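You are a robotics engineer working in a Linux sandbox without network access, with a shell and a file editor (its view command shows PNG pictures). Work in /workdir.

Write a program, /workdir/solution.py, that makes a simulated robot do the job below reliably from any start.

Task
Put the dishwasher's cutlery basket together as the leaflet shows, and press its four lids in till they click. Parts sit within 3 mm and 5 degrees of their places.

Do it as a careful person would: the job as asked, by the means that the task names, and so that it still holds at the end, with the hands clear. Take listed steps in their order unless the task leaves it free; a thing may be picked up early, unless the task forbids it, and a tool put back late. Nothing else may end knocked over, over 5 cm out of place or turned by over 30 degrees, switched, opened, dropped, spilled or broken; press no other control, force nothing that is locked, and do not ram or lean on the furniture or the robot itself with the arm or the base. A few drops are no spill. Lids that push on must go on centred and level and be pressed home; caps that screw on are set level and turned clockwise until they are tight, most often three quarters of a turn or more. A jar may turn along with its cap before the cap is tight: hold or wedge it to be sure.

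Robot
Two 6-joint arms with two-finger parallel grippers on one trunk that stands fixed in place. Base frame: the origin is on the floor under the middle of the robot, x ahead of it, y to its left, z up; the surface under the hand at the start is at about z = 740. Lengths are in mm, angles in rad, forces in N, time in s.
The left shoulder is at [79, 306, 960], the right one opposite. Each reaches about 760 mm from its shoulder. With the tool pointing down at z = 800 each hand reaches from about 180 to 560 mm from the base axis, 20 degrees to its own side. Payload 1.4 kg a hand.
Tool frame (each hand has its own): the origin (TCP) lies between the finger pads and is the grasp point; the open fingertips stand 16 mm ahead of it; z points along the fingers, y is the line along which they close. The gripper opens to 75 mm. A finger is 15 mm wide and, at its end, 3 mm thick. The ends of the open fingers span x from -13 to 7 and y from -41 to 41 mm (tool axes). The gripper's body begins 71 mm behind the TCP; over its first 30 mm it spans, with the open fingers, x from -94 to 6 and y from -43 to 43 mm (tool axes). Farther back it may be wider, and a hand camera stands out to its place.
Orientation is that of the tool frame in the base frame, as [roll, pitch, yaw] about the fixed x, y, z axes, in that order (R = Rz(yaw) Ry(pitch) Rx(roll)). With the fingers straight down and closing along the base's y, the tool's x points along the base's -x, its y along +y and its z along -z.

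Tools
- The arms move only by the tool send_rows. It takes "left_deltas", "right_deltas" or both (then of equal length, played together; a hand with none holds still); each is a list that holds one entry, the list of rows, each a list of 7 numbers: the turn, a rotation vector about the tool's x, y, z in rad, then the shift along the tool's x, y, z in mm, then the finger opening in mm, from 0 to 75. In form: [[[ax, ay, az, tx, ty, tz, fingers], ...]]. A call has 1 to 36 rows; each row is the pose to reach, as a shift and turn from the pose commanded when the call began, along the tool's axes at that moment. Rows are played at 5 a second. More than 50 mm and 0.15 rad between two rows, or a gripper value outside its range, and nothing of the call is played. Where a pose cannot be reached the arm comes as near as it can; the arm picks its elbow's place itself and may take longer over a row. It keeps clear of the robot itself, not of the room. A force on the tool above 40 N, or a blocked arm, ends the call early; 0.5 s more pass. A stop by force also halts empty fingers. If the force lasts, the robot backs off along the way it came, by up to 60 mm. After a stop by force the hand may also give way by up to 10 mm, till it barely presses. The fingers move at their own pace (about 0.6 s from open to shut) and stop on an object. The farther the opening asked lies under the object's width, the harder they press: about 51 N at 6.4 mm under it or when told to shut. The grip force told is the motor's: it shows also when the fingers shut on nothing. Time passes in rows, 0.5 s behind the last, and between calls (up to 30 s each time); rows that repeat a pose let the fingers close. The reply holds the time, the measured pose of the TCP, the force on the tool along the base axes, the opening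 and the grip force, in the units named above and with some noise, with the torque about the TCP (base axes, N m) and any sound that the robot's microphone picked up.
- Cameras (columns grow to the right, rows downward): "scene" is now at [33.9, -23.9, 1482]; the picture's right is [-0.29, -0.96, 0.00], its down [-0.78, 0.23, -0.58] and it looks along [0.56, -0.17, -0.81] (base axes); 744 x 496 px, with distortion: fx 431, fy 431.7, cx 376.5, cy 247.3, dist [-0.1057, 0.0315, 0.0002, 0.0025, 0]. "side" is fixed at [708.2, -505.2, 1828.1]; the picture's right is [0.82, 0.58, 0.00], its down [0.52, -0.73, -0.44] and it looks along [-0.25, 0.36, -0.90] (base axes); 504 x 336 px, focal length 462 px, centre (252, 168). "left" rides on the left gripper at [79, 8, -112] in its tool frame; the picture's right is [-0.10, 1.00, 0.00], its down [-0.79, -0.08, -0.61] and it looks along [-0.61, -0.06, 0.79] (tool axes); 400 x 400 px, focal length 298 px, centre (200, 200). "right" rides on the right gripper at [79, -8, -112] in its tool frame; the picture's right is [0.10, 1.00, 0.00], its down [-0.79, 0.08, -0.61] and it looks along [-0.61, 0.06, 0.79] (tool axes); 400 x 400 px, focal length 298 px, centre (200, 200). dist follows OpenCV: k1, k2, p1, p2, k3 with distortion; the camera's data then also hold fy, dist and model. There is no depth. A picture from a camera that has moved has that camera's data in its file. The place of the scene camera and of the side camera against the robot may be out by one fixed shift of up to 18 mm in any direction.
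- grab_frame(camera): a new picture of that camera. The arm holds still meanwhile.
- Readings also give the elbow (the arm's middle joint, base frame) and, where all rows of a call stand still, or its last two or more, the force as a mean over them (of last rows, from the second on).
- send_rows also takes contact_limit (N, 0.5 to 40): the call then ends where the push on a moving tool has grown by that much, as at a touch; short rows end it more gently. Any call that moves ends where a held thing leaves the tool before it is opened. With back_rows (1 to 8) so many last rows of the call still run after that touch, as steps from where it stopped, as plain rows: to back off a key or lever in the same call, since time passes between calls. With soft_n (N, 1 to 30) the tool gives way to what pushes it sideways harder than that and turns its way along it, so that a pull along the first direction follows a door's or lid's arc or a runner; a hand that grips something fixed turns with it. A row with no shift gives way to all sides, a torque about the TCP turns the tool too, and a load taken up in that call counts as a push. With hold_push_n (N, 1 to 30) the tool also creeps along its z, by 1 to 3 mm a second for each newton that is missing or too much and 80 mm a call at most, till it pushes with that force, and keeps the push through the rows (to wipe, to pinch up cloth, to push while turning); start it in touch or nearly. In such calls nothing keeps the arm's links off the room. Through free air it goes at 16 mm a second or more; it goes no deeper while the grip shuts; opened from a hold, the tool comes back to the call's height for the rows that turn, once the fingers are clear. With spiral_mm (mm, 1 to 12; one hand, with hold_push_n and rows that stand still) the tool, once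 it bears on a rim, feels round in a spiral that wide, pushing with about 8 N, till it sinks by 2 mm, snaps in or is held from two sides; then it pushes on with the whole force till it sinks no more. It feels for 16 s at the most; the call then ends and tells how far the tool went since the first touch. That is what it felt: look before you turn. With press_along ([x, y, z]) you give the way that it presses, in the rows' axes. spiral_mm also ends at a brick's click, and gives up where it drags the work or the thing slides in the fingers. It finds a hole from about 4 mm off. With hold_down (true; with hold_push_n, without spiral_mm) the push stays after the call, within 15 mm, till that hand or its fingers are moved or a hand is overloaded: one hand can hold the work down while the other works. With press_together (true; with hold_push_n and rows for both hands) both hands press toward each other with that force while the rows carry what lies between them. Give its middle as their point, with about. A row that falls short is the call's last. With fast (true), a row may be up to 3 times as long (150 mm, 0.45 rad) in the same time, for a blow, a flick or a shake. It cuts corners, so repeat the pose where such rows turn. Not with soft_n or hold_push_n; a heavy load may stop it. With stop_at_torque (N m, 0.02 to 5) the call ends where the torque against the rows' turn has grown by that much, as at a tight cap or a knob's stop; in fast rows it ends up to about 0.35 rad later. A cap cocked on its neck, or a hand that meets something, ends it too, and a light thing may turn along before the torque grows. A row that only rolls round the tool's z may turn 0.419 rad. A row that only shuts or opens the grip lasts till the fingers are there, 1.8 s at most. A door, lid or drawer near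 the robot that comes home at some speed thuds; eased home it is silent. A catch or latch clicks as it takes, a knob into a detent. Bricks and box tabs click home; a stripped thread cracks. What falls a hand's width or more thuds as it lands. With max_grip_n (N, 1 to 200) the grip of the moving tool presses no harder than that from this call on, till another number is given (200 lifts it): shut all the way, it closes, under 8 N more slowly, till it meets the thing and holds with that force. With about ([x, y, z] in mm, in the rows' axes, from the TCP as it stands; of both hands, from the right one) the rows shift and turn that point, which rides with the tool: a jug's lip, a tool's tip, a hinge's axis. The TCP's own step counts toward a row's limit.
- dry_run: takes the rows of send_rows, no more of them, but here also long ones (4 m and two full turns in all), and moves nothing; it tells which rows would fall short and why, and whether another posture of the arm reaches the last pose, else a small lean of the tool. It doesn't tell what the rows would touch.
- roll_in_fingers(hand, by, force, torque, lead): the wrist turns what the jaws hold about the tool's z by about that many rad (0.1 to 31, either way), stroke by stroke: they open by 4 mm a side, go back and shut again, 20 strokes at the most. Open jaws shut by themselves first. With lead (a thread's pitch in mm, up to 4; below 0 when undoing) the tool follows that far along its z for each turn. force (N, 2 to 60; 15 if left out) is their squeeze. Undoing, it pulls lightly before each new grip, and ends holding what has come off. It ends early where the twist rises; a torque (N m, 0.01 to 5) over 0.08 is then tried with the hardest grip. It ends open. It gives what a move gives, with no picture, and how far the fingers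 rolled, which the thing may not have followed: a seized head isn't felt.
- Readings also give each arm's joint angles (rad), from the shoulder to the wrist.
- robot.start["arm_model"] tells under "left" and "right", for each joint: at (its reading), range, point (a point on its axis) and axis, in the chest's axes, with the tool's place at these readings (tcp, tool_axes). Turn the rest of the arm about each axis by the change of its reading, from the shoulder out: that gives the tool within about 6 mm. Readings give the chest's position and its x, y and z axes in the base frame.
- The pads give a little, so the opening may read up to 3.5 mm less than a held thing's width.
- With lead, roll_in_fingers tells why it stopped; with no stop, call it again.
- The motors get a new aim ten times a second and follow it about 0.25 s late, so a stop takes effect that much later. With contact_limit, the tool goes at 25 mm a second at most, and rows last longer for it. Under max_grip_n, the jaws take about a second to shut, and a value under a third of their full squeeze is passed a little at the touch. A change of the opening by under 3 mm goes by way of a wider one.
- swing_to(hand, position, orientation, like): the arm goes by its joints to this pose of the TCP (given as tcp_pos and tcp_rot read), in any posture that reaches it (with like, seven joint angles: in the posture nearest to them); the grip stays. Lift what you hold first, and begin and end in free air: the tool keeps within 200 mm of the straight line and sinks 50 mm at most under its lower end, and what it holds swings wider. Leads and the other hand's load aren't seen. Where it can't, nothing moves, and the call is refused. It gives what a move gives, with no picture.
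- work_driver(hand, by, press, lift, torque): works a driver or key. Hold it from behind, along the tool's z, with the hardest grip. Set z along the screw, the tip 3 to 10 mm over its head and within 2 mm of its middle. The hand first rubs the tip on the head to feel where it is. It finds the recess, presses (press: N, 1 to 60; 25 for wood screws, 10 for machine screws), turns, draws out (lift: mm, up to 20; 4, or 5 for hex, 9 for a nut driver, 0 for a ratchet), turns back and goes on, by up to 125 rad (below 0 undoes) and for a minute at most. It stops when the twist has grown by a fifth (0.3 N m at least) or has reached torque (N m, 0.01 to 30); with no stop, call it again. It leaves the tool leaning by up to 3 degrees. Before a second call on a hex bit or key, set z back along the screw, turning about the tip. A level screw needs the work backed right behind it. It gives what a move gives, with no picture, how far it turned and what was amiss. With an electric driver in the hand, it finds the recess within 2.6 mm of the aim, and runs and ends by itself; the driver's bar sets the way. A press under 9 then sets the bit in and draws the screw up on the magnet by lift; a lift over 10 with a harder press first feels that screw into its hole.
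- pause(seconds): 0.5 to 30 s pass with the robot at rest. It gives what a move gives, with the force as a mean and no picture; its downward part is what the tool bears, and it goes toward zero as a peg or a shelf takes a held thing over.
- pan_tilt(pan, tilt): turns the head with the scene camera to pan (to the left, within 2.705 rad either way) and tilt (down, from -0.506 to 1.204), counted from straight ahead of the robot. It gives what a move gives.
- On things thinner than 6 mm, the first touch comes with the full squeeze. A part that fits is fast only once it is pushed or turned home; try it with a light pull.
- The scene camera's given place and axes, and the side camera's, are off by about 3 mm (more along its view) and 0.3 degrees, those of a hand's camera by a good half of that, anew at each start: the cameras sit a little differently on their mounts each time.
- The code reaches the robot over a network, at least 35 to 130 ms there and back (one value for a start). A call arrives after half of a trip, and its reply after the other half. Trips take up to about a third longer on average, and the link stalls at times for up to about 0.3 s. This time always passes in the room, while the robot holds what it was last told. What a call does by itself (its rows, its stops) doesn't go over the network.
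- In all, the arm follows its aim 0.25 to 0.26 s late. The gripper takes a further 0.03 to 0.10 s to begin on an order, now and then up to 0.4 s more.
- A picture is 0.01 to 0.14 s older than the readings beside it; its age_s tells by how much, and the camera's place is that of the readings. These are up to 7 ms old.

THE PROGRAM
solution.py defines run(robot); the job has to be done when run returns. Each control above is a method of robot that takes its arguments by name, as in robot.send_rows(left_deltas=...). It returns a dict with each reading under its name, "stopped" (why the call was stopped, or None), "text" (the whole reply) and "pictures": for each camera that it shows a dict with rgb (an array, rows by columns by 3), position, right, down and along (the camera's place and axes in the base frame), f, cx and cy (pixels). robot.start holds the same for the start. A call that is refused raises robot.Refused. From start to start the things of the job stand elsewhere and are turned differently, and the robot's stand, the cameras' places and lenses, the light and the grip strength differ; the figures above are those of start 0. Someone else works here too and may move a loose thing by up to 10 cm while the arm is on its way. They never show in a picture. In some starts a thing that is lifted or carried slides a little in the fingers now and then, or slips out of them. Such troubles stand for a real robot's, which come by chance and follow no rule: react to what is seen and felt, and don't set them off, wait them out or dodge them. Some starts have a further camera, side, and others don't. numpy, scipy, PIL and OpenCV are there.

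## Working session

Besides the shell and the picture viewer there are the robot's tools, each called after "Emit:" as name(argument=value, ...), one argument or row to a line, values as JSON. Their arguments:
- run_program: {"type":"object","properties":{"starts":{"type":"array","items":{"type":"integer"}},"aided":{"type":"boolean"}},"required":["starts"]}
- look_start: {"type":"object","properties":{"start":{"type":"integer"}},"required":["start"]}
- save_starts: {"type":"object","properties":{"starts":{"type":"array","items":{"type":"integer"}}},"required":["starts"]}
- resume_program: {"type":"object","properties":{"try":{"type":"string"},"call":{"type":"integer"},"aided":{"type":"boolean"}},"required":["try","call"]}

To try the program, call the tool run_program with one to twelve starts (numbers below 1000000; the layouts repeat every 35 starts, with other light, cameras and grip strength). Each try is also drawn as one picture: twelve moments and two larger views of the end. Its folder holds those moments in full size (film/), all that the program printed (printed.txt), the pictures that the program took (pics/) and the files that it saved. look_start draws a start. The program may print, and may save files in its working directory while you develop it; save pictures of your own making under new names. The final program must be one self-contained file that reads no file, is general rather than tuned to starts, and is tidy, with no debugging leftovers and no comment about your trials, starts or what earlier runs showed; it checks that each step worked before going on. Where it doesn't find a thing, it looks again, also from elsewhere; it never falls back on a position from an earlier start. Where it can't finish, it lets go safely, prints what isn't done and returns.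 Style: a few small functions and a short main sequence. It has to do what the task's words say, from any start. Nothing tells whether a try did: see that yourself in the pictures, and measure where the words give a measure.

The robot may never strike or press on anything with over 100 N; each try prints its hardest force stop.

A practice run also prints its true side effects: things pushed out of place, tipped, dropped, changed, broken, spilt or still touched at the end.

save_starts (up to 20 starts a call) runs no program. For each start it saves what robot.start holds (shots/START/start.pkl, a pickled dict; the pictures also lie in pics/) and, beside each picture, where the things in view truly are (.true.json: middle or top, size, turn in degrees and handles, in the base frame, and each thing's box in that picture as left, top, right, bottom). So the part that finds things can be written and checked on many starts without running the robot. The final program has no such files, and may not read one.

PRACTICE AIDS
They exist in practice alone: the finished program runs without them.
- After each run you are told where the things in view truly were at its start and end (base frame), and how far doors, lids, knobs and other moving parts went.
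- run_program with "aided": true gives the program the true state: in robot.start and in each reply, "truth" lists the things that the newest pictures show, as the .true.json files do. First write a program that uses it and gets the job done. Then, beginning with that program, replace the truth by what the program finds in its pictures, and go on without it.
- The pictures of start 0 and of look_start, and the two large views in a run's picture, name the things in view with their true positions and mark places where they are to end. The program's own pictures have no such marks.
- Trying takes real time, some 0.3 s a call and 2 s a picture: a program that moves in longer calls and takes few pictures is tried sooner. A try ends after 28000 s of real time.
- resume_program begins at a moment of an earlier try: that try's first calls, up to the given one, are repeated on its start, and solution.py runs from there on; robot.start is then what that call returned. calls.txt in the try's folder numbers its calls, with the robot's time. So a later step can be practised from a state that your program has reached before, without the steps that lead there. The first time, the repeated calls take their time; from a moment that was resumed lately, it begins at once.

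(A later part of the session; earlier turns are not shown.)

View /workdir/v/m.png

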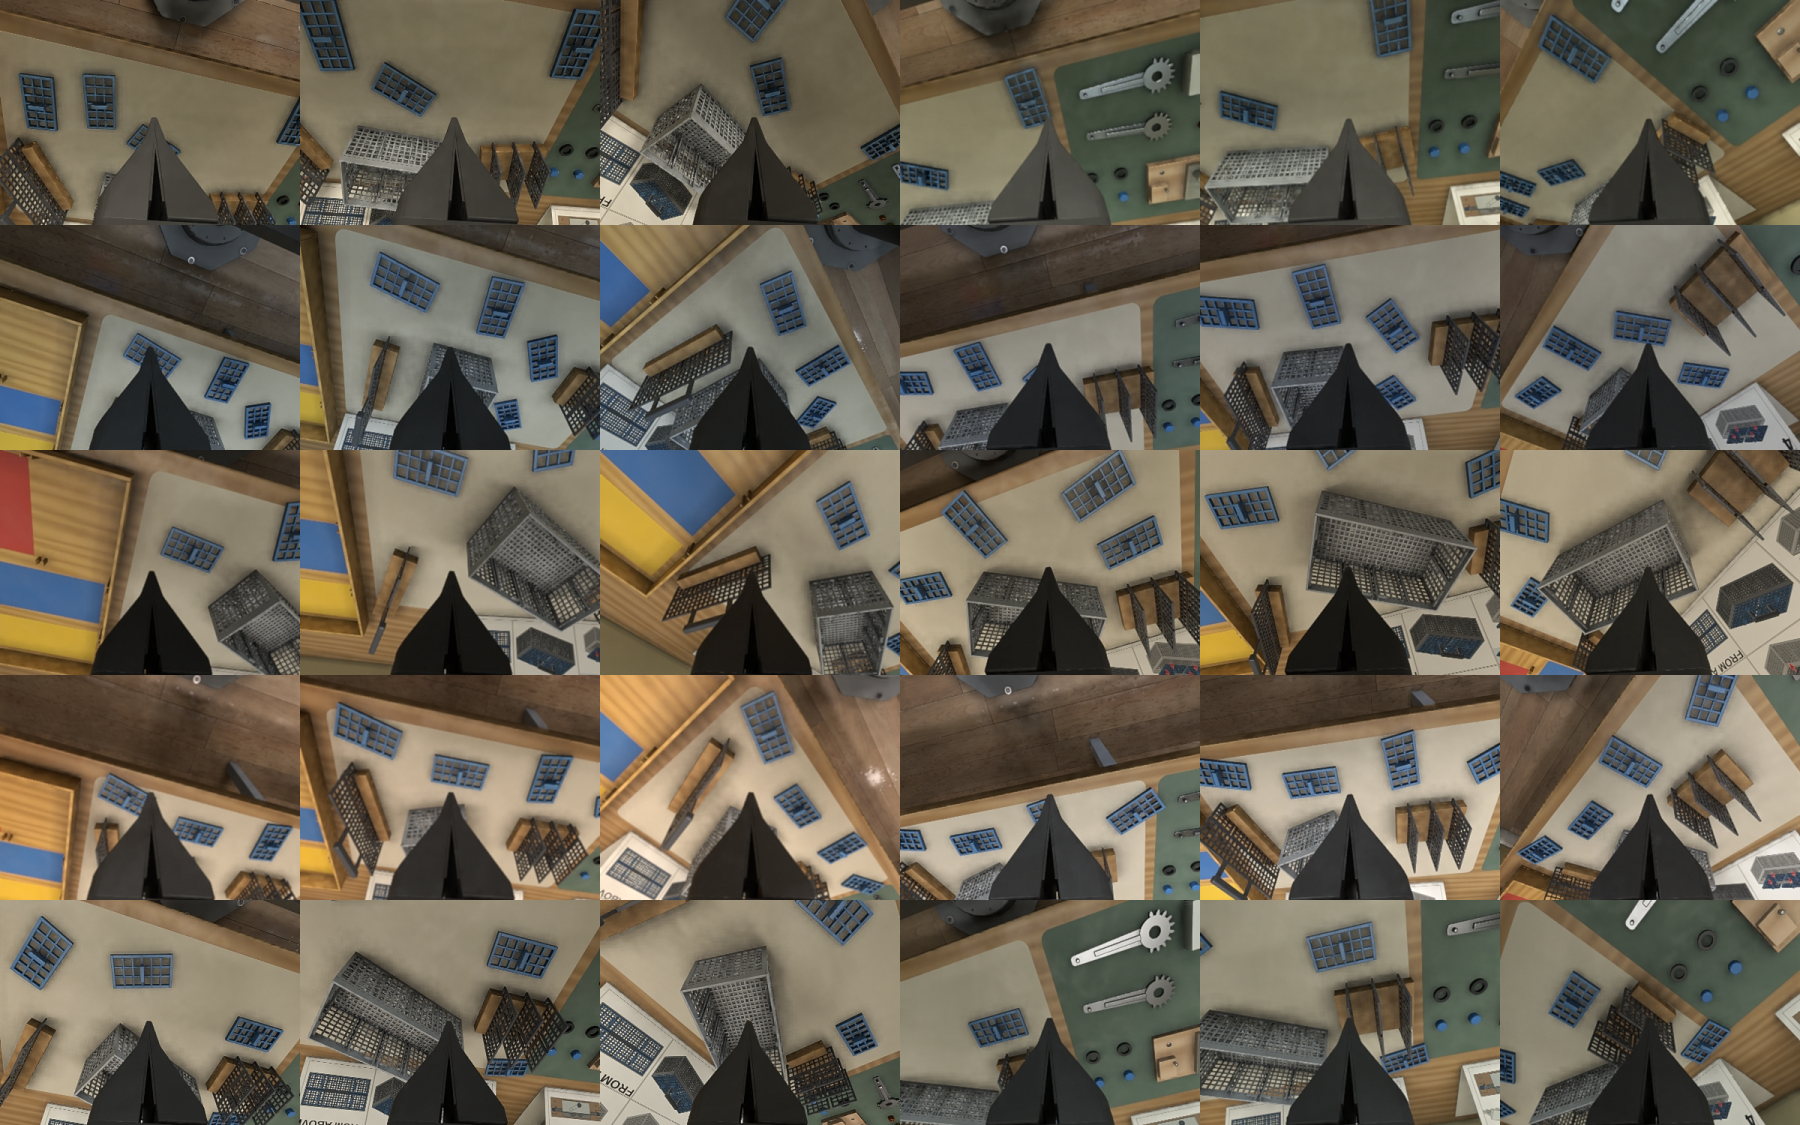

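```bash
cd /workdir && cat build.sh core.py && cat src/a_geometry.py src/b_parts.py
```

```text
#!/bin/bash
# usage: build.sh [extra files]
cd /workdir; cat src/[a-z]_*.py "$@" > solution.py; python3 -m py_compile solution.py
import glob
for f in sorted(glob.glob('/workdir/src/[a-y]_*.py')): exec(compile(open(f).read(),f,'exec'))
np.set_printoptions(precision=2,suppress=True,linewidth=200)
import collections
import functools
import itertools

import cv2
import numpy as np
from scipy.linalg import block_diag
from scipy.ndimage import gaussian_filter1d
from scipy.spatial.transform import Rotation

TABLE = 740.0
DEG = np.pi / 180


# ---------------------------------------------------------------- poses (4 x 4 matrices, singly or stacked)

def shift(x=0.0, y=0.0, z=0.0):
    T = np.tile(np.eye(4), np.broadcast(x, y, z).shape + (1, 1))
    T[..., 0, 3], T[..., 1, 3], T[..., 2, 3] = x, y, z
    return T


def turn(axis, angle):
    i, j = ('xyz'.index(axis) + 1) % 3, ('xyz'.index(axis) + 2) % 3
    T = np.tile(np.eye(4), np.shape(angle) + (1, 1))
    T[..., i, i], T[..., i, j], T[..., j, i], T[..., j, j] = np.cos(angle), -np.sin(angle), np.sin(angle), np.cos(angle)
    return T


def twist(x):
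    T = shift(*np.moveaxis(np.asarray(x)[..., 3:], -1, 0))
    T[..., :3, :3] = Rotation.from_rotvec(np.asarray(x)[..., :3]).as_matrix()
    return T


def untwist(T):
    return np.concatenate([Rotation.from_matrix(T[..., :3, :3]).as_rotvec(), T[..., :3, 3]], -1)


def inv(T):
    return np.linalg.inv(T)


def apply(T, points):
    return np.asarray(points, float) @ np.swapaxes(T[..., :3, :3], -1, -2) + (T[..., None, :3, 3] if T.ndim > 2 else T[:3, 3])


def downward(heading, lean):
    """Tool axes with the fingers down, the hand facing along heading and the tips leaning forward."""
    return turn('z', heading) @ turn('y', np.pi - np.asarray(lean))


# ---------------------------------------------------------------- arm kinematics

UPPER, FORE, CRANK, WRIST = 264.0, 252.2, 0.24, 74.0
FLANGE = shift(44, 0, 166.3)
LOW, HIGH = np.array([-2.5, -1.53, 0.3, -1.536, -1.536, -2.059]), np.array([2.5, 2.06, 3.05, 1.536, 1.536, 2.059])


def forward(q):
    """Tool pose, seen from the shoulder, at joint angles q."""
    q = np.moveaxis(q, -1, 0)
    return (turn('z', q[0]) @ shift(x=20) @ turn('y', q[1]) @ shift(z=UPPER) @ turn('y', q[2] - CRANK) @ shift(z=FORE)
            @ turn('y', q[3] + CRANK) @ shift(z=WRIST) @ turn('x', q[4]) @ turn('z', q[5]) @ FLANGE)


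def backward(T):
    """Joint angles for a tool pose seen from the shoulder, and the room (rad) left to the nearest limit."""
    wrist = T @ inv(FLANGE)
    pan = np.arctan2(wrist[..., 1, 3], wrist[..., 0, 3])
    M = turn('z', -pan) @ wrist
    pitch = np.arctan2(M[..., 0, 2], M[..., 2, 2]) % (2 * np.pi)
    out, up = M[..., 0, 3] - 20 - WRIST * np.sin(pitch), M[..., 2, 3] - WRIST * np.cos(pitch)
    cosine = (out ** 2 + up ** 2 - UPPER ** 2 - FORE ** 2) / (2 * UPPER * FORE)
    bend = np.arccos(np.clip(cosine, -1, 1))
    lift = np.arctan2(out, up) - np.arctan2(FORE * np.sin(bend), UPPER + FORE * np.cos(bend))
    q = np.stack([pan, lift, bend + CRANK, pitch - lift - bend - CRANK, -np.arcsin(np.clip(M[..., 1, 2], -1, 1)),
                  np.arctan2(M[..., 1, 0], M[..., 1, 1])], -1)
    return q, np.minimum(np.minimum(q - LOW, HIGH - q).min(-1), 2 * (0.97 - cosine))


# ---------------------------------------------------------------- the parts, built of boxes about the middle of their underside

def box(x, y, z):
    return np.sort(np.array([x, y, z], float).T, axis=0)


def lattice(x, y, z, cells, bar=2.6, frame=4.0):
    whole, bars = box(x, y, z), []
    for axis in np.flatnonzero(cells):
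        lo, hi = whole[:, axis]
        middles = np.linspace(lo + frame, hi - frame, cells[axis] + 1)[1:-1]
        for span in [(lo, lo + frame), (hi - frame, hi)] + [(m - bar / 2, m + bar / 2) for m in middles]:
            bars.append(whole.copy())
            bars[-1][:, axis] = span
    return bars


def mirrored(boxes, *axes):
    for axis in axes:
        boxes = boxes + [np.sort(b * (1 - 2 * np.eye(3)[axis]), axis=0) for b in boxes]
    return boxes


def pinch(x, y, z, heading, leans):
    """Tool poses with the fingertips at a point of a part, from both of its like sides."""
    return [turn('z', half) @ shift(x, y, z) @ downward(heading * DEG, lean * DEG) @ shift(z=-16)
            for half in (0, np.pi) for lean in leans]


class Kind:
    """Fine boxes for seeing, coarse ones for keeping clear, ways to hold it, and the seats that it offers."""

    def __init__(self, name, boxes, solids, grips=(), width=0.0, seats=()):
        self.name, self.boxes, self.solids, self.grips = name, boxes, solids, np.array(grips)
        self.width, self.seats = width, seats


PLATE = (-1.5, 1.5)
DIVIDER = Kind('divider',
               lattice((-51.5, 51.5), PLATE, (0, 41), (10, 0, 3)) + mirrored(lattice((2.5, 51.5), PLATE, (41, 83), (4, 0, 4)), 0),
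               [box((-51.5, 51.5), PLATE, (0, 83))], pinch(-24, 0, 66, 0, range(5, 31, 5)), 3)
HANDLE = Kind('handle',
              lattice((-97.5, 97.5), PLATE, (43, 92), (20, 0, 4)) + [box((-39, 39), (-4.5, 4.5), (122, 133.5))]
              + mirrored(lattice((2.5, 46.75), PLATE, (0, 43), (4, 0, 4)) + lattice((51.75, 97.5), PLATE, (0, 43), (4, 0, 4))
                         + [box((28, 36), PLATE, (92, 122))], 0),
              [box((-97.5, 97.5), PLATE, (0, 92)), box((-39, 39), (-5, 5), (92, 134))], pinch(-77, 0, 76, 0, (20, 25, 30)), 3)
LID = Kind('lid', lattice((-45.5, 45.5), (-24.5, 24.5), (0, 8), (6, 3, 0)) + [box((-3.25, 3.25), (-12, 12), (8, 22))],
           [box((-45.5, 45.5), (-24.5, 24.5), (0, 8)), box((-3.25, 3.25), (-12, 12), (8, 22))], pinch(0, 0, 10, 90, (20, 23)), 6.5)
RACK = Kind('rack', [box((-40, 40), (-62, 62), (0, 6))] + mirrored([box((-40, 40), y, (6, 22)) for y in ((2, 38), (42, 62))], 1),
            [box((-40, 40), (-62, 62), (0, 22))], seats=[(DIVIDER, shift(0, y, 6)) for y in (-40, 0, 40)])
STAND = Kind('stand', [box((-80, 80), (-22, 22), (0, 6))] + mirrored([box((-80, 80), (2, 22), (6, 22))], 1),
             [box((-80, 80), (-22, 22), (0, 22))], seats=[(HANDLE, shift(z=6))])
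BASKET = Kind('basket',
              lattice((-101, 101), (-55, 55), (0, 3), (24, 13, 0))
              + mirrored(lattice((-101, 101), (52.5, 55), (3, 83), (20, 0, 7)) + [box((-101, 101), (52.5, 55), (83, 95))], 1)
              + mirrored(lattice((98.5, 101), (-52.5, 52.5), (3, 83), (0, 10, 7)) + [box((98.5, 101), (-55, 55), (83, 95))], 0)
              + mirrored([box((2.1, 4.6), (48, 52.5), (3, 92)), box((44.65, 47.15), (48, 52.5), (3, 83)),
                          box((51.35, 53.85), (48, 52.5), (3, 83)), box((94, 98.5), (2.1, 4.6), (3, 83)),
                          box((4.6, 20), (48.5, 52.5), (82, 86)), box((94.5, 98.5), (20, 52.5), (82, 86))], 0, 1),
              mirrored([box((-101, 101), (52.5, 55), (0, 95)), box((98.5, 101), (-55, 55), (0, 95))], 0, 1),
              [grip for side in (-1, 1) for at in ((-74, side * 53.75, 83, 0), (side * 99.75, -14, 87, 90))
               for grip in pinch(*at, (10, 20, 30))], 2.5,
              [(DIVIDER, shift(x, 0, 3) @ turn('z', np.pi / 2)) for x in (-49.25, 0, 49.25)] + [(HANDLE, shift(z=3))]
              + [(LID, shift(x, y, 86)) for x in (-51.5, 51.5) for y in (-27, 27)])


class Shape:
    """A kind with some of its seats filled: its boxes, and points along their outer edges, grouped in short pieces."""
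    STEP, PIECE = 1.5, 20.0

    def __init__(self, kind, filled):
        bodies = [(kind, np.eye(4))] + [kind.seats[i] for i in filled]
        self.boxes, self.solids = (np.unique([np.sort(apply(T, b), axis=0).round(3) for k, T in bodies for b in getattr(k, name)], axis=0)
                                   for name in ('boxes', 'solids'))
        rows = np.unique(np.vstack([edge_points(b, self.STEP) for b in self.boxes]), axis=0)
        axis = rows[:, 3].astype(int)
        u, v = np.eye(3)[(axis + 1) % 3] * rows[:, 4:5], np.eye(3)[(axis + 2) % 3] * rows[:, 5:6]
        keep = np.ones(len(rows), bool)
        for b, out in itertools.product(self.boxes, (u + v, u - v, v - u)):
            probe = rows[:, :3] + .1 * out
            keep &= ~((probe > b[0]) & (probe < b[1])).all(1)
        self.points, self.tangent, self.u, self.v = rows[keep, :3], np.eye(3)[axis[keep]], u[keep], v[keep]
        key = np.c_[np.where(self.tangent > 0, np.round(self.points / self.PIECE), self.points), rows[keep, 3:]]
        self.piece = np.unique(key, axis=0, return_inverse=True)[1].ravel()
        self.long = np.bincount(self.piece)[self.piece] * self.STEP > .88 * self.PIECE
        self.skin = np.vstack([edge_points(b, 8.0)[:, :3] for b in self.solids])


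def edge_points(b, step):
    """Rows of x, y, z, the edge's axis and the outward signs of its two faces."""
    rows = []
    for axis, side_j, side_k in itertools.product(range(3), (0, 1), (0, 1)):
        j, k = (axis + 1) % 3, (axis + 2) % 3
        ticks = (np.arange(np.ceil(b[0, axis] / step - .3), np.floor(b[1, axis] / step - .7) + 1) + .5) * step
        rows.append(np.tile([0., 0, 0, axis, 2 * side_j - 1, 2 * side_k - 1], (len(ticks), 1)))
        rows[-1][:, axis], rows[-1][:, j], rows[-1][:, k] = ticks, b[side_j, j], b[side_k, k]
    return np.vstack(rows)


@functools.lru_cache(None)
def shape_of(kind, filled=frozenset()):
    return Shape(kind, filled)


def finger(opening, side, heights=(0, 8, 16, 24, 32, 40, 50, 62, 75)):
    """Points on the four long edges of a finger, in the tool frame."""
    return np.array([(x, side * (opening / 2 + y), 16 - h) for h in heights for x in (5, -3 - 1.1 * h) for y in (0, 3 + .3 * h)])


def hand(opening):
    bodies = (box((-94, 6), (-43, 43), (-101, -71)), box((65, 108), (-25, 25), (-140, -106)), box((-84, -4), (-40, 40), (-200, -150)))
    return np.vstack([finger(opening, 1), finger(opening, -1)] + [edge_points(b, 14.0)[:, :3] for b in bodies])
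```

```bash
cd /workdir && cat src/c_vision.py src/d_arm.py
```

```text
# ---------------------------------------------------------------- seeing: the parts' edges are fitted to the hand cameras' pictures

def hidden(boxes, eye, points):
    slope = (1 / (points - eye + 1e-9)).astype(np.float32)
    corners = (boxes - eye).astype(np.float32)
    enter = np.zeros((len(points), len(boxes)), np.float32)
    leave = np.ones_like(enter)
    for axis in range(3):
        a, b = np.outer(slope[:, axis], corners[:, 0, axis]), np.outer(slope[:, axis], corners[:, 1, axis])
        enter, leave = np.maximum(enter, np.minimum(a, b)), np.minimum(leave, np.maximum(a, b))
    return (enter < leave).any(1)


class View:
    """A hand camera's picture. All poses here are in that hand's tool frame."""

    def __init__(self, picture, mount, opening):
        self.rgb, self.mount = picture['rgb'], mount
        self.focal, self.centre = picture['f'], np.array([picture['cx'], picture['cy']]) - .5
        light = np.log(self.rgb.astype(np.float32) + 15)
        grey = cv2.GaussianBlur(light.mean(2), (0, 0), .6)
        tint = cv2.GaussianBlur(light[..., 0] - light[..., 2], (0, 0), .8) * 1.5
        slope = np.dstack([cv2.Sobel(plane, cv2.CV_32F, dx, 1 - dx, ksize=1) for plane in (grey, tint) for dx in (1, 0)])
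        energy = cv2.GaussianBlur((slope ** 2).sum(2), (0, 0), 2.5)
        self.free = np.ones(grey.shape, np.uint8)
        self.free[int(self.project([[6, 0, -62]])[0, 1]):] = 0
        for side in (-1, 1):
            cv2.fillConvexPoly(self.free, cv2.convexHull(self.project(finger(opening, side)).astype(np.int32)), 0)
        self.free = cv2.erode(self.free, np.ones((7, 7), np.uint8), borderValue=0)
        self.slope = slope / np.sqrt(energy + .03 ** 2)[..., None] * self.free[..., None]

    def project(self, points):
        local = apply(inv(self.mount), points)
        return local[..., :2] / np.maximum(local[..., 2:], 1) * self.focal + self.centre

    def sees(self, points):
        pixel = np.clip(np.round(self.project(points)), 0, np.array(self.free.shape[::-1]) - 1).astype(int)
        return self.free[pixel[..., 1], pixel[..., 0]] > 0

    def visible(self, shape, T, others=()):
        """Which edge points show, with other (shape, pose) pairs in the way."""
        eye = self.mount[:3, 3]
        to_eye = apply(inv(T), eye) - shape.points
        points = apply(T, shape.points + .05 * (shape.u + shape.v))
        shown = (((to_eye * shape.u).sum(1) > 0) | ((to_eye * shape.v).sum(1) > 0)) & self.sees(points)
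        for body, place in [*others, (shape, T)]:
            local_eye, local = apply(inv(place), eye), apply(inv(place), points)
            behind = shown & hidden(np.array([[body.boxes.min((0, 1)), body.boxes.max((0, 1))]]), local_eye, local)
            shown[behind] = ~hidden(body.boxes, local_eye, local[behind])
        return np.flatnonzero(shown)

    def profiles(self, shape, T, shown, reach):
        """Per piece of edge: contrast against sideways offset, that offset's rate with the pose, and a weight."""
        shown = shown[np.argsort(shape.piece[shown], kind='stable')]
        points = shape.points[shown]
        pixel = self.project(apply(T, points))
        along = (self.project(apply(T, points + .1 * shape.tangent[shown])) - pixel) * 10 * shape.STEP
        length = np.linalg.norm(along, axis=1) + 1e-9
        normal = (along[:, ::-1] * [-1, 1] / length[:, None]).astype(np.float32)
        rate = ((self.project(apply(T @ twist(np.eye(6) * 1e-4), points)) - pixel) * normal).sum(2).T * 1e4
        offsets = np.arange(-reach, reach + .1, .5, dtype=np.float32)
        found = cv2.remap(self.slope, pixel[:, None].astype(np.float32) + offsets[:, None] * normal[:, None], None, cv2.INTER_LINEAR)
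        across = found[..., 0::2] * normal[:, None, :1] + found[..., 1::2] * normal[:, None, 1:]
        starts = np.flatnonzero(np.diff(shape.piece[shown], prepend=-1))
        share = (length / np.repeat(np.add.reduceat(length, starts), np.diff(starts, append=len(length)))).astype(np.float32)
        strength = np.minimum((np.add.reduceat(across * share[:, None, None], starts) ** 2).sum(2), 2)
        strength -= gaussian_filter1d(strength, 8, axis=1, mode='reflect')
        cell = tuple(np.clip(pixel[:, ::-1], 0, np.array(self.free.shape) - 1).astype(int).T)
        crowd = np.zeros(self.free.shape, np.float32)
        np.add.at(crowd, cell, length)
        weight = np.add.reduceat(length / np.maximum(cv2.GaussianBlur(crowd, (0, 0), 2)[cell] * 5, 1), starts) / 30
        return strength, np.add.reduceat(rate * share[:, None], starts), weight


def climb(profiles, spread, start, x, blurs, keep):
    """Lets a swarm of pose changes x climb the edge profiles; gives the best distinct ones with their scores."""
    strength, rate, weight = profiles
    rate, weight = (rate @ spread).astype(np.float32), weight.astype(np.float32)
    reach, base = (strength.shape[1] - 1) / 4, np.arange(len(weight), dtype=np.int32) * strength.shape[1]

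    def judge(x):
        at = np.clip(2 * (x.astype(np.float32) @ rate.T + reach), 0, 4 * reach - .01)
        index = at.astype(np.int32)
        at -= index
        index += base
        value = (smooth[index] * (1 - at) + smooth[index + 1] * at) @ weight - .5 * ((x + start) ** 2).sum(1)
        return value, ((slope[index] * (1 - at) + slope[index + 1] * at) * weight) @ rate - (x + start)

    for blur in blurs:
        smooth = gaussian_filter1d(strength, 2 * blur + .1, axis=1, mode='constant')
        slope = np.gradient(smooth, .5, axis=1)
        curve = np.abs(np.gradient(slope, .5, axis=1)).mean(1) @ weight / weight.sum()
        smooth, slope = smooth.ravel(), slope.ravel()
        solve, gain = inv((rate.T * weight) @ rate * curve + np.eye(6)), np.ones((len(x), 1))
        score, uphill = judge(x)
        for _ in range(7):
            trial = x + gain * (uphill @ solve)
            new_score, new_uphill = judge(trial)
            better = (new_score > score)[:, None]
            x, uphill, gain = np.where(better, trial, x), np.where(better, new_uphill, uphill), gain * np.where(better, 1.5, .3)
            score = np.maximum(score, new_score)
        best = np.argsort(-score)[:max(len(x) // 2, keep)]
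        x, score = x[best], score[best]
    picks = []
    for i in range(len(x)):
        if len(picks) < keep and (np.abs((x[picks] - x[i]) @ rate.T).mean(1) > .7).all():
            picks.append(i)
    return start + x[picks], score[picks]


Fit = collections.namedtuple('Fit', 'pose score quality noise')


def fit(view, shape, guess, cov, others=()):
    """The pose near guess (whose error has covariance cov) at which the shape's edges best match the picture."""
    spread, random, zero = np.linalg.cholesky(cov), np.random.default_rng(0), np.zeros(6)

    def polish(x, shown, size, count):
        profiles = view.profiles(shape, guess @ twist(spread @ x), shown, 10)
        rate = profiles[1] @ spread
        steps = random.normal(size=(count, 6)) @ np.linalg.cholesky(inv(rate.T @ rate / len(rate) * 6 / size ** 2 + np.eye(6))).T
        steps[0] = 0
        xs, scores = climb(profiles, spread, x, steps, (.6, .3, 0), 1)
        return scores[0], xs[0], profiles

    shown, starts = view.visible(shape, guess, others), [zero]
    outline = shown[shape.long[shown]]
    if len(outline) > 20:
        scatter = np.median(np.linalg.norm(view.profiles(shape, guess, outline, 1)[1] @ spread, axis=1))
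        profiles = view.profiles(shape, guess, outline, int(np.clip(3 * scatter + 5, 8, 60)))
        for blurs in ((3, 1.5, .7), (1.5, .7)):
            starts += list(climb(profiles, spread, zero, random.normal(size=(300, 6)), blurs, 3)[0])
    if len(shown) > 20:
        x = max((polish(x, shown, 3, 60) for x in starts), key=lambda result: result[0])[1]
        shown = view.visible(shape, guess @ twist(spread @ x), others)
    if len(shown) <= 20:
        return Fit(guess, 0.0, 0.0, cov)
    score, x, (_, rate, weight) = polish(polish(x, shown, 3, 100)[1], shown, .5, 4)
    noise = inv((rate.T * weight) @ rate * min(1, 20 / weight.sum()) + inv(doubt(30, 100)))
    return Fit(guess @ twist(spread @ x), score, score / weight.sum(), noise)


def doubt(degrees, mm, about=(0, 0, 0)):
    """Covariance of a pose that may be turned (about a point) and shifted by so much along each axis."""
    spread = np.diag(np.r_[np.ones(3) * degrees * DEG, np.ones(3) * mm])
    spread[3:, :3] = np.cross(about, spread[:3, :3]).T
    return spread @ spread.T


# ---------------------------------------------------------------- what is believed about the arms' errors and the things' places

class Belief:
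    """A Kalman filter over rows of six numbers: each corrects a pose or an arm's joint readings."""

    def __init__(self):
        self.x, self.cov = np.zeros((0, 6)), np.zeros((0, 0))

    def add(self, cov):
        self.x, self.cov = np.vstack([self.x, np.zeros(6)]), block_diag(self.cov, cov)
        return len(self.x) - 1

    def loosen(self, row, cov, forget=False):
        span = slice(6 * row, 6 * row + 6)
        if forget:
            self.x[row] = self.cov[span] = self.cov[:, span] = 0
        self.cov[span, span] += cov

    def predict(self, model, x):
        nudged = x + np.eye(x.size).reshape(-1, *x.shape) * 1e-5
        return model(x), untwist(inv(model(x)) @ model(nudged)).T * 1e5

    def absorb(self, model, seen, noise):
        x = self.x
        for _ in range(3):
            pose, rate = self.predict(model, x)
            gain = self.cov @ rate.T @ inv(rate @ self.cov @ rate.T + noise)
            x = self.x + (gain @ (untwist(inv(pose) @ seen) + rate @ (x - self.x).ravel())).reshape(-1, 6)
        cov = self.cov - gain @ rate @ self.cov
        self.x, self.cov = x, (cov + cov.T) / 2


def resting(degrees, mm):
    """The doubt about a thing that stands level on the table."""
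    return doubt([.05, .05, degrees], [mm, mm, .1])


class Thing:
    def __init__(self, belief, kind, place, filled=()):
        self.belief, self.kind, self.filled = belief, kind, frozenset(filled)
        self.origin, self.row = place, belief.add(resting(10, 30))

    def put(self, place, cov):
        self.origin = place
        self.belief.loosen(self.row, cov, forget=True)

    def pose(self, x=None):
        return self.origin @ twist((self.belief.x if x is None else x)[..., self.row, :])

    @property
    def shape(self):
        return shape_of(self.kind, self.filled)


# ---------------------------------------------------------------- an arm

class Trouble(Exception):
    pass


def between(a, b, step=8.0):
    """Poses on the straight way from a (left out) to b."""
    way = untwist(inv(a) @ b)
    count = int(max(np.linalg.norm(way[3:]) / step, np.linalg.norm(way[:3]) / step * 200)) + 1
    return a @ twist(np.outer(np.arange(1, count + 1) / count, way))


def apart(a, b):
    """The distance (mm) and the angle (degrees) between two poses."""
    way = untwist(inv(a) @ b)
    return np.linalg.norm(way[..., 3:], axis=-1), np.linalg.norm(way[..., :3], axis=-1) / DEG


class Arm:
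    def __init__(self, robot, belief, name, side):
        self.robot, self.belief, self.name, self.side = robot, belief, name, side
        self.shoulder = shift(*robot.start['chest position']) @ shift(60, 300 * side)
        self.rows = [belief.add(doubt(.1, 2)), belief.add(np.eye(6) * .035 ** 2), belief.add(doubt(.4, 2.5))]
        self.lag, self.bias = np.array([3.5, 12, 5, 6, 6, 5]) / 1000, np.zeros(6)
        self.opening, self.load, self.grip = 75.0, None, None
        self.read(robot.start)
        self.aim = self.q
        picture = robot.start['pictures'][name]
        self.mount = inv(self.shoulder @ forward(self.q)) @ shift(*picture['position'])
        self.mount[:3, :3] = self.mount[:3, :3] @ Rotation.from_matrix(np.c_[picture['right'], picture['down'], picture['along']]).as_matrix()

    def read(self, reply):
        tool = shift(*reply[self.name + '_tcp_pos'])
        tool[:3, :3] = Rotation.from_euler('xyz', reply[self.name + '_tcp_rot']).as_matrix()
        self.reply, self.q, self.width = reply, backward(inv(self.shoulder) @ tool)[0], reply[self.name + '_grip_width']

    def pose(self, x=None, q=None):
        """Where the tool truly is at the joint readings q."""
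        base, joints, tool = np.moveaxis((self.belief.x if x is None else x)[..., self.rows, :], -2, 0)
        return self.shoulder @ twist(base) @ forward((self.q if q is None else q) + joints) @ twist(tool)

    def solve(self, poses):
        base, joints, tool = self.belief.x[self.rows]
        q, room = backward(inv(self.shoulder @ twist(base)) @ poses @ inv(twist(tool)))
        return q - joints, room

    def send(self, aims):
        """Plays joint aims as rows; tells whether all of them were played."""
        poses = [self.shoulder @ forward(self.aim)]
        for pose in self.shoulder @ forward(aims):
            mm, degrees = apart(poses[-1], pose)
            poses += list(between(poses[-1], pose, 25)) if mm > 48 or degrees > 8.4 else [pose]
        for first in range(0, len(poses) - 1, 36):
            deltas = untwist(inv(poses[first]) @ np.array(poses[first + 1:first + 37]))
            self.read(self.robot.send_rows(**{self.name + '_deltas': [[[*map(float, row), float(self.opening)] for row in deltas]]}))
            if self.reply['stopped'] or 'out of reach' in self.reply['text']:
                self.aim = self.q
                return False
        self.aim = aims[-1]
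        return True

    def follow(self, path, free=True):
        """Follows joint angles, leading each joint by its friction; in free air that lead is learnt."""
        path = np.clip(np.vstack([path, path[-1]]), LOW + .03, HIGH - .03)
        steps = np.diff(np.vstack([self.q, path]), axis=0) / .002
        ways = np.array(list(itertools.accumulate(steps, lambda way, step: np.clip(way + step, -1, 1), initial=np.zeros(6)))[1:])
        done = self.send(path + self.bias + self.lag * ways)
        self.belief.loosen(self.rows[1], np.eye(6) * .0003 ** 2)
        if done and free:
            short = np.clip(path[-1] - self.q, -.01, .01) * np.abs(ways[-1])
            self.lag, self.bias = np.clip(self.lag + .2 * short * ways[-1], .002, .02), np.clip(self.bias + .2 * short, -.02, .02)
        return done

    def line(self, *goals, step=8.0, free=True):
        goals = [self.pose(), *goals]
        path, room = self.solve(np.vstack([between(a, b, step) for a, b in zip(goals, goals[1:])]))
        if room[-1] < 0:
            raise Trouble('a pose is out of reach')
        return self.follow(path, free)

    def settle(self, goal, mm=1.0, step=8.0):
        for _ in range(4):
            self.line(goal, step=step)
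            if apart(self.pose(), goal)[0] < mm:
                break

    def fingers(self, opening):
        self.opening = opening
        self.send(np.array([self.aim] * 3))

    def look(self):
        return View(self.robot.grab_frame(camera=self.name)['pictures'][self.name], self.mount, self.width)
```

```bash
cd /workdir && cat devtools.py exp1.py exp3.py lay.py mont.py; ls; ls runs | tail -30
```

```text
# appended to development builds only
import pickle,time
np.set_printoptions(precision=2,suppress=True,linewidth=200)
def fmt(T): return f"{T[:3,3].round(1)} {Rotation.from_matrix(T[:3,:3]).as_euler('xyz',degrees=True).round(1)}"
def draw(v,items,k=2,gain=.7,mask=False,others=()):
    im=cv2.resize((255*(v.rgb/255.)**gain).astype(np.uint8),None,fx=k,fy=k,interpolation=cv2.INTER_CUBIC)
    if mask:
        m=cv2.resize(v.free,None,fx=k,fy=k,interpolation=cv2.INTER_NEAREST); im[...,0][m==0]=np.minimum(im[...,0][m==0].astype(int)+50,255)
    for i,(sh,T) in enumerate(items):
        uv=((v.project(apply(T,sh.points[v.visible(sh,T,items[:i]+items[i+1:]+list(others))]))+.5)*k).astype(int)
        im[np.clip(uv[:,1],0,im.shape[0]-1),np.clip(uv[:,0],0,im.shape[1]-1)]=[(0,255,0),(255,0,0),(255,255,0),(0,255,255),(255,0,255)][i%5]
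    return im[:int(305*k)]
def save(f,im): cv2.imwrite(f,im[...,::-1])
def true_pose(t): return shift(*t['centre'][:2],t['foot_top_z'][0])@turn('z',t['yaw']*DEG)
def run(robot):
    B=Belief();L=Arm(robot,B,'left',1);R=Arm(robot,B,'right',-1)
    tr=lambda n:[true_pose(t) for t in robot.start['truth'] if n in t['name']]
    basket=Thing(B,BASKET,tr('cutlery basket')[0])
    rack=Thing(B,RACK,shift(z=-6)@sorted(tr('basket divider'),key=lambda T:T[1,3])[1],(0,1,2))
    stand=Thing(B,STAND,shift(z=-6)@tr('basket handle')[0],(0,))
    lids=[Thing(B,LID,T) for T in tr('basket lid')]
    things=[basket,rack,stand]+lids
    for t in things: t.put(t.origin,resting(1,2))
    cnt=[0]
    def travel(a,G,o=None):
        if o is not None: a.opening=o
        q,room=a.solve(G); 
        if room<.02: print('UNREACH',room)
        n=int(max(np.abs(q-a.q).max()/.07,apart(a.pose(),G)[0]/25))+2
        s=np.linspace(0,1,n+1)[1:];s=s*s*(3-2*s)
        a.follow(a.q+np.outer(s,q-a.q))
    def see(a,ts,tag=''):
        v=a.look();items=[];cnt[0]+=1
        held=[]
        if a.load:
            f=fit(v,shape_of(a.load),inv(a.grip),doubt([.5,2,.5],[2,1.5,2],inv(inv(a.grip))[:3,3]) if a.load is not LID else doubt(2,2))
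            print('  held',round(f.score,1),round(f.quality,2),fmt(a.grip@f.pose),'sd',np.sqrt(np.diag(f.noise))*([57]*3+[1]*3));a.grip=inv(f.pose);held=[(shape_of(a.load),f.pose)]
        for t in ts:
            model=lambda x:inv(a.pose(x))@t.pose(x)
            B.loosen(t.row,doubt([0,0,.3],[.7,.7,0]))
            g,H=B.predict(model,B.x)
            if v.sees(apply(g,t.shape.skin)).mean()<.3: continue
            f=fit(v,t.shape,g,H@B.cov@H.T*2+doubt(.3,1),held+[(o.shape,inv(a.pose())@o.pose()) for o in things if o is not t and o.kind is not LID])
            if f.quality>.12: B.absorb(model,f.pose,f.noise+doubt(.1,.3))
            print(cnt[0],tag,a.name,t.kind.name,round(f.score,1),round(f.quality,2),'innov',fmt(inv(g)@f.pose),'now',fmt(inv(t.origin)@t.pose()))
            items.append((t.shape,f.pose))
        save(f'o{cnt[0]:02d}.png',draw(v,items+held))
        pickle.dump((v.rgb,a.mount,a.width,[(t.kind.name,t.filled,inv(a.pose())@t.pose()) for t in things],a.load and a.load.name,a.grip),open(f'o{cnt[0]:02d}.pkl','wb'))
    park=lambda a:travel(a,shift(260,380*a.side,1000)@downward(0,0),0)
    park(L);park(R)
    for a in(R,L):
        for x,y,hd,ln in((290,150,-20,0),(330,60,10,0),(400,190,-60,5)):
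            travel(a,shift(x,y*a.side,975)@downward(hd*a.side*DEG,ln*DEG));see(a,things)
        print(B.x[a.rows]*1e3)
        park(a)
    def pick(a,t,seat,kind,grips):
        src=lambda:t.pose()@seat
        g=max(grips,key=lambda g:a.solve(src()@g)[1])
        travel(a,shift(z=110)@src()@g,22);a.line(shift(z=40)@src()@g);see(a,[t],'pick')
        a.settle(shift(z=22)@src()@g);see(a,[t],'pick')
        a.settle(src()@g,1.5,5);print('at',fmt(inv(src()@g)@a.pose()))
        a.grip=inv(src())@a.pose();a.fingers(0);print('width',a.width,fmt(inv(src()@g)@a.pose()));a.load=kind
        a.line(shift(z=30)@a.pose(),shift(z=105 if kind is not LID else 150)@a.pose())
    def place(a,i,entry):
        kind,seat=BASKET.seats[i]
        seat=max((seat,seat@turn('z',np.pi)),key=lambda s:a.solve(basket.pose()@s@a.grip)[1])
        at=lambda z,x=0,y=0:basket.pose()@seat@shift(x,y,z)@a.grip
        rel=lambda:fmt(inv(basket.pose()@seat)@a.pose()@inv(a.grip))+f" F {a.reply[a.name+'_ft_force']} {a.reply['stopped']} "+str([l for l in a.reply['text'].split('\n') if not l.startswith(('time','left','right','chest','head'))])
        out=np.sign((inv(seat)@[0,0,0,1])[1])*-8 if kind is LID else 0
        travel(a,at(entry+(18 if kind is not LID else 55),0,out));see(a,[basket],'over');print('rel',rel())
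        a.line(at(entry+10,0,out))
        for k in range(2):
            a.settle(at(entry+4));see(a,[basket],'hover');print('rel',rel())
        a.line(at(entry+2),at(entry-8),step=2,free=False);B.loosen(basket.row,resting(1,2));see(a,[basket],'entry');print('rel',rel())
        if kind is LID:
            for d in(2,5,8,12,16,20):
                a.line(at(-d),step=3,free=False);print(d,'rel',rel())
                if 'click' in a.reply['text']: break
            see(a,[basket],'pressed');print('rel',rel())
            a.line(at(0),free=False)
        else:
            for z in(50,25,2):
                a.line(at(z),step=4,free=False);B.loosen(basket.row,resting(1,2));see(a,[basket],'down');print('rel',rel())
        a.fingers(14);a.load=None;basket.filled|={i}
        a.line(shift(z=60)@a.pose());see(a,[basket],'after')
        a.line(shift(z=30)@a.pose())
    for i in range(3):
        pick(L,rack,RACK.seats[i][1],DIVIDER,DIVIDER.grips[[5,11]]);rack.filled-={i}
        place(L,i,92)
    park(L)
    pick(R,stand,STAND.seats[0][1],HANDLE,HANDLE.grips[[1,4]]);stand.filled-={0}
    place(R,3,92)
    for n,lid in enumerate(sorted(lids,key=lambda t:t.pose()[1,3])[:2]):
        pick(R,lid,np.eye(4),LID,LID.grips[[0,2]]);things.remove(lid)
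        place(R,sorted(range(4,8),key=lambda i:(basket.pose()@BASKET.seats[i][1])[1,3])[n],9)
    park(R)
def run(robot):
    B=Belief();L=Arm(robot,B,'left',1);R=Arm(robot,B,'right',-1);out=[]
    def travel(a,G):
        a.opening=0
        q,room=a.solve(G)
        if room<.05: print('UNREACH',room)
        n=int(max(np.abs(q-a.q).max()/.08,apart(a.pose(),G)[0]/28))+2
        s=np.linspace(0,1,n+1)[1:];s=s*s*(3-2*s)
        a.follow(a.q+np.outer(s,q-a.q))
    park=lambda a:travel(a,shift(260,400*a.side,1000)@downward(0,0))
    park(L)
    for a in(R,L):
        for x,y,hd,ln in((270,170,-10,-5),(335,60,-5,3),(390,210,-45,3)):
            travel(a,shift(x,y*a.side,975)@downward(hd*a.side*DEG,ln*DEG))
            r=robot.grab_frame(camera=a.name);out.append((a.name,a.reply,r))
        if a is R: park(a)
    pickle.dump((robot.start,out),open('survey.pkl','wb'))
import json,glob,numpy as np,cv2
def things(s):
    seen={}
    for f in glob.glob(f'/workdir/shots/{s}/pics/*.true.json'):
        for t in json.load(open(f))['things']: seen[(t['name'],tuple(t['centre']))]=t
    return list(seen.values())
if __name__=='__main__':
  tiles=[]
  for s in range(35):
    k=.33;W,H=int(1000*k),int(800*k)
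    im=np.full((H,W,3),255,np.uint8)
    P=lambda x,y:(int((500-y)*k),int((850-x)*k))
    for t in things(s):
        c=t['centre'];sz=t['size'];a=np.radians(t['yaw']);R=np.array([[np.cos(a),-np.sin(a)],[np.sin(a),np.cos(a)]])
        pts=np.array([P(*(np.array(c[:2])+R@[i*sz[0]/2,j*sz[1]/2])) for i,j in((1,1),(1,-1),(-1,-1),(-1,1))])
        n=t['name']
        col=(255,0,0) if 'basket lid' in n else (0,0,0) if 'cutlery basket' in n and 'dishw' in n else (0,0,255) if 'divider' in n or 'handle' in n else (0,160,0)
        cv2.polylines(im,[pts],True,col,1,cv2.LINE_AA)
    for y in(300,-300): cv2.circle(im,P(60,y),3,(0,0,0),-1); cv2.circle(im,P(60,y),int(480*k),(200,200,200),1)
    cv2.putText(im,str(s),(3,15),0,.5,(0,0,0)); cv2.rectangle(im,(0,0),(W-1,H-1),(128,128,128))
    tiles.append(im)
  tiles.append(tiles[0]*0+255)
  cv2.imwrite('v/lay.png',np.vstack([np.hstack(tiles[i:i+6]) for i in range(0,36,6)]))
import sys
from PIL import Image, ImageDraw
def mont(files,dst,cols=3,k=1.0,box=None):
    ims=[Image.open(f).convert('RGB') for f in files]
    if box: ims=[i.crop(box) for i in ims]
    w,h=int(ims[0].width*k),int(ims[0].height*k)
    M=Image.new('RGB',(w*cols,h*((len(ims)+cols-1)//cols)))
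    for i,(im,f) in enumerate(zip(ims,files)):
        im=im.resize((w,h),Image.BICUBIC); ImageDraw.Draw(im).text((3,3),f.split('/')[-1],fill=(255,0,0)); M.paste(im,(w*(i%cols),h*(i//cols)))
    M.save(dst)
if __name__=='__main__':
    mont(sys.argv[4:],sys.argv[1],int(sys.argv[2]),float(sys.argv[3]))
__pycache__
build.sh
core.py
dev.py
devtools.py
ex.py
exp1.py
exp2.py
exp3.py
geo.py
kin.py
lay.py
mont.py
old
pics
runs
shapes.py
shots
solution.py
src
start0
t1.py
t2.py
t3.py
t4.py
up.py
v
vis.py
003_start11
004_start11
005_start4
006_start4
007_start13
007_start19
007_start26
007_start8
008_start24
009_start24
009_start3
010_start24
011_start26
012_start11
013_start24
013_start59
014_start3
014_start38
015_start0
015_start1
015_start14
015_start17
015_start21
015_start22
015_start24
015_start29
015_start33
015_start34
015_start5
015_start8
```

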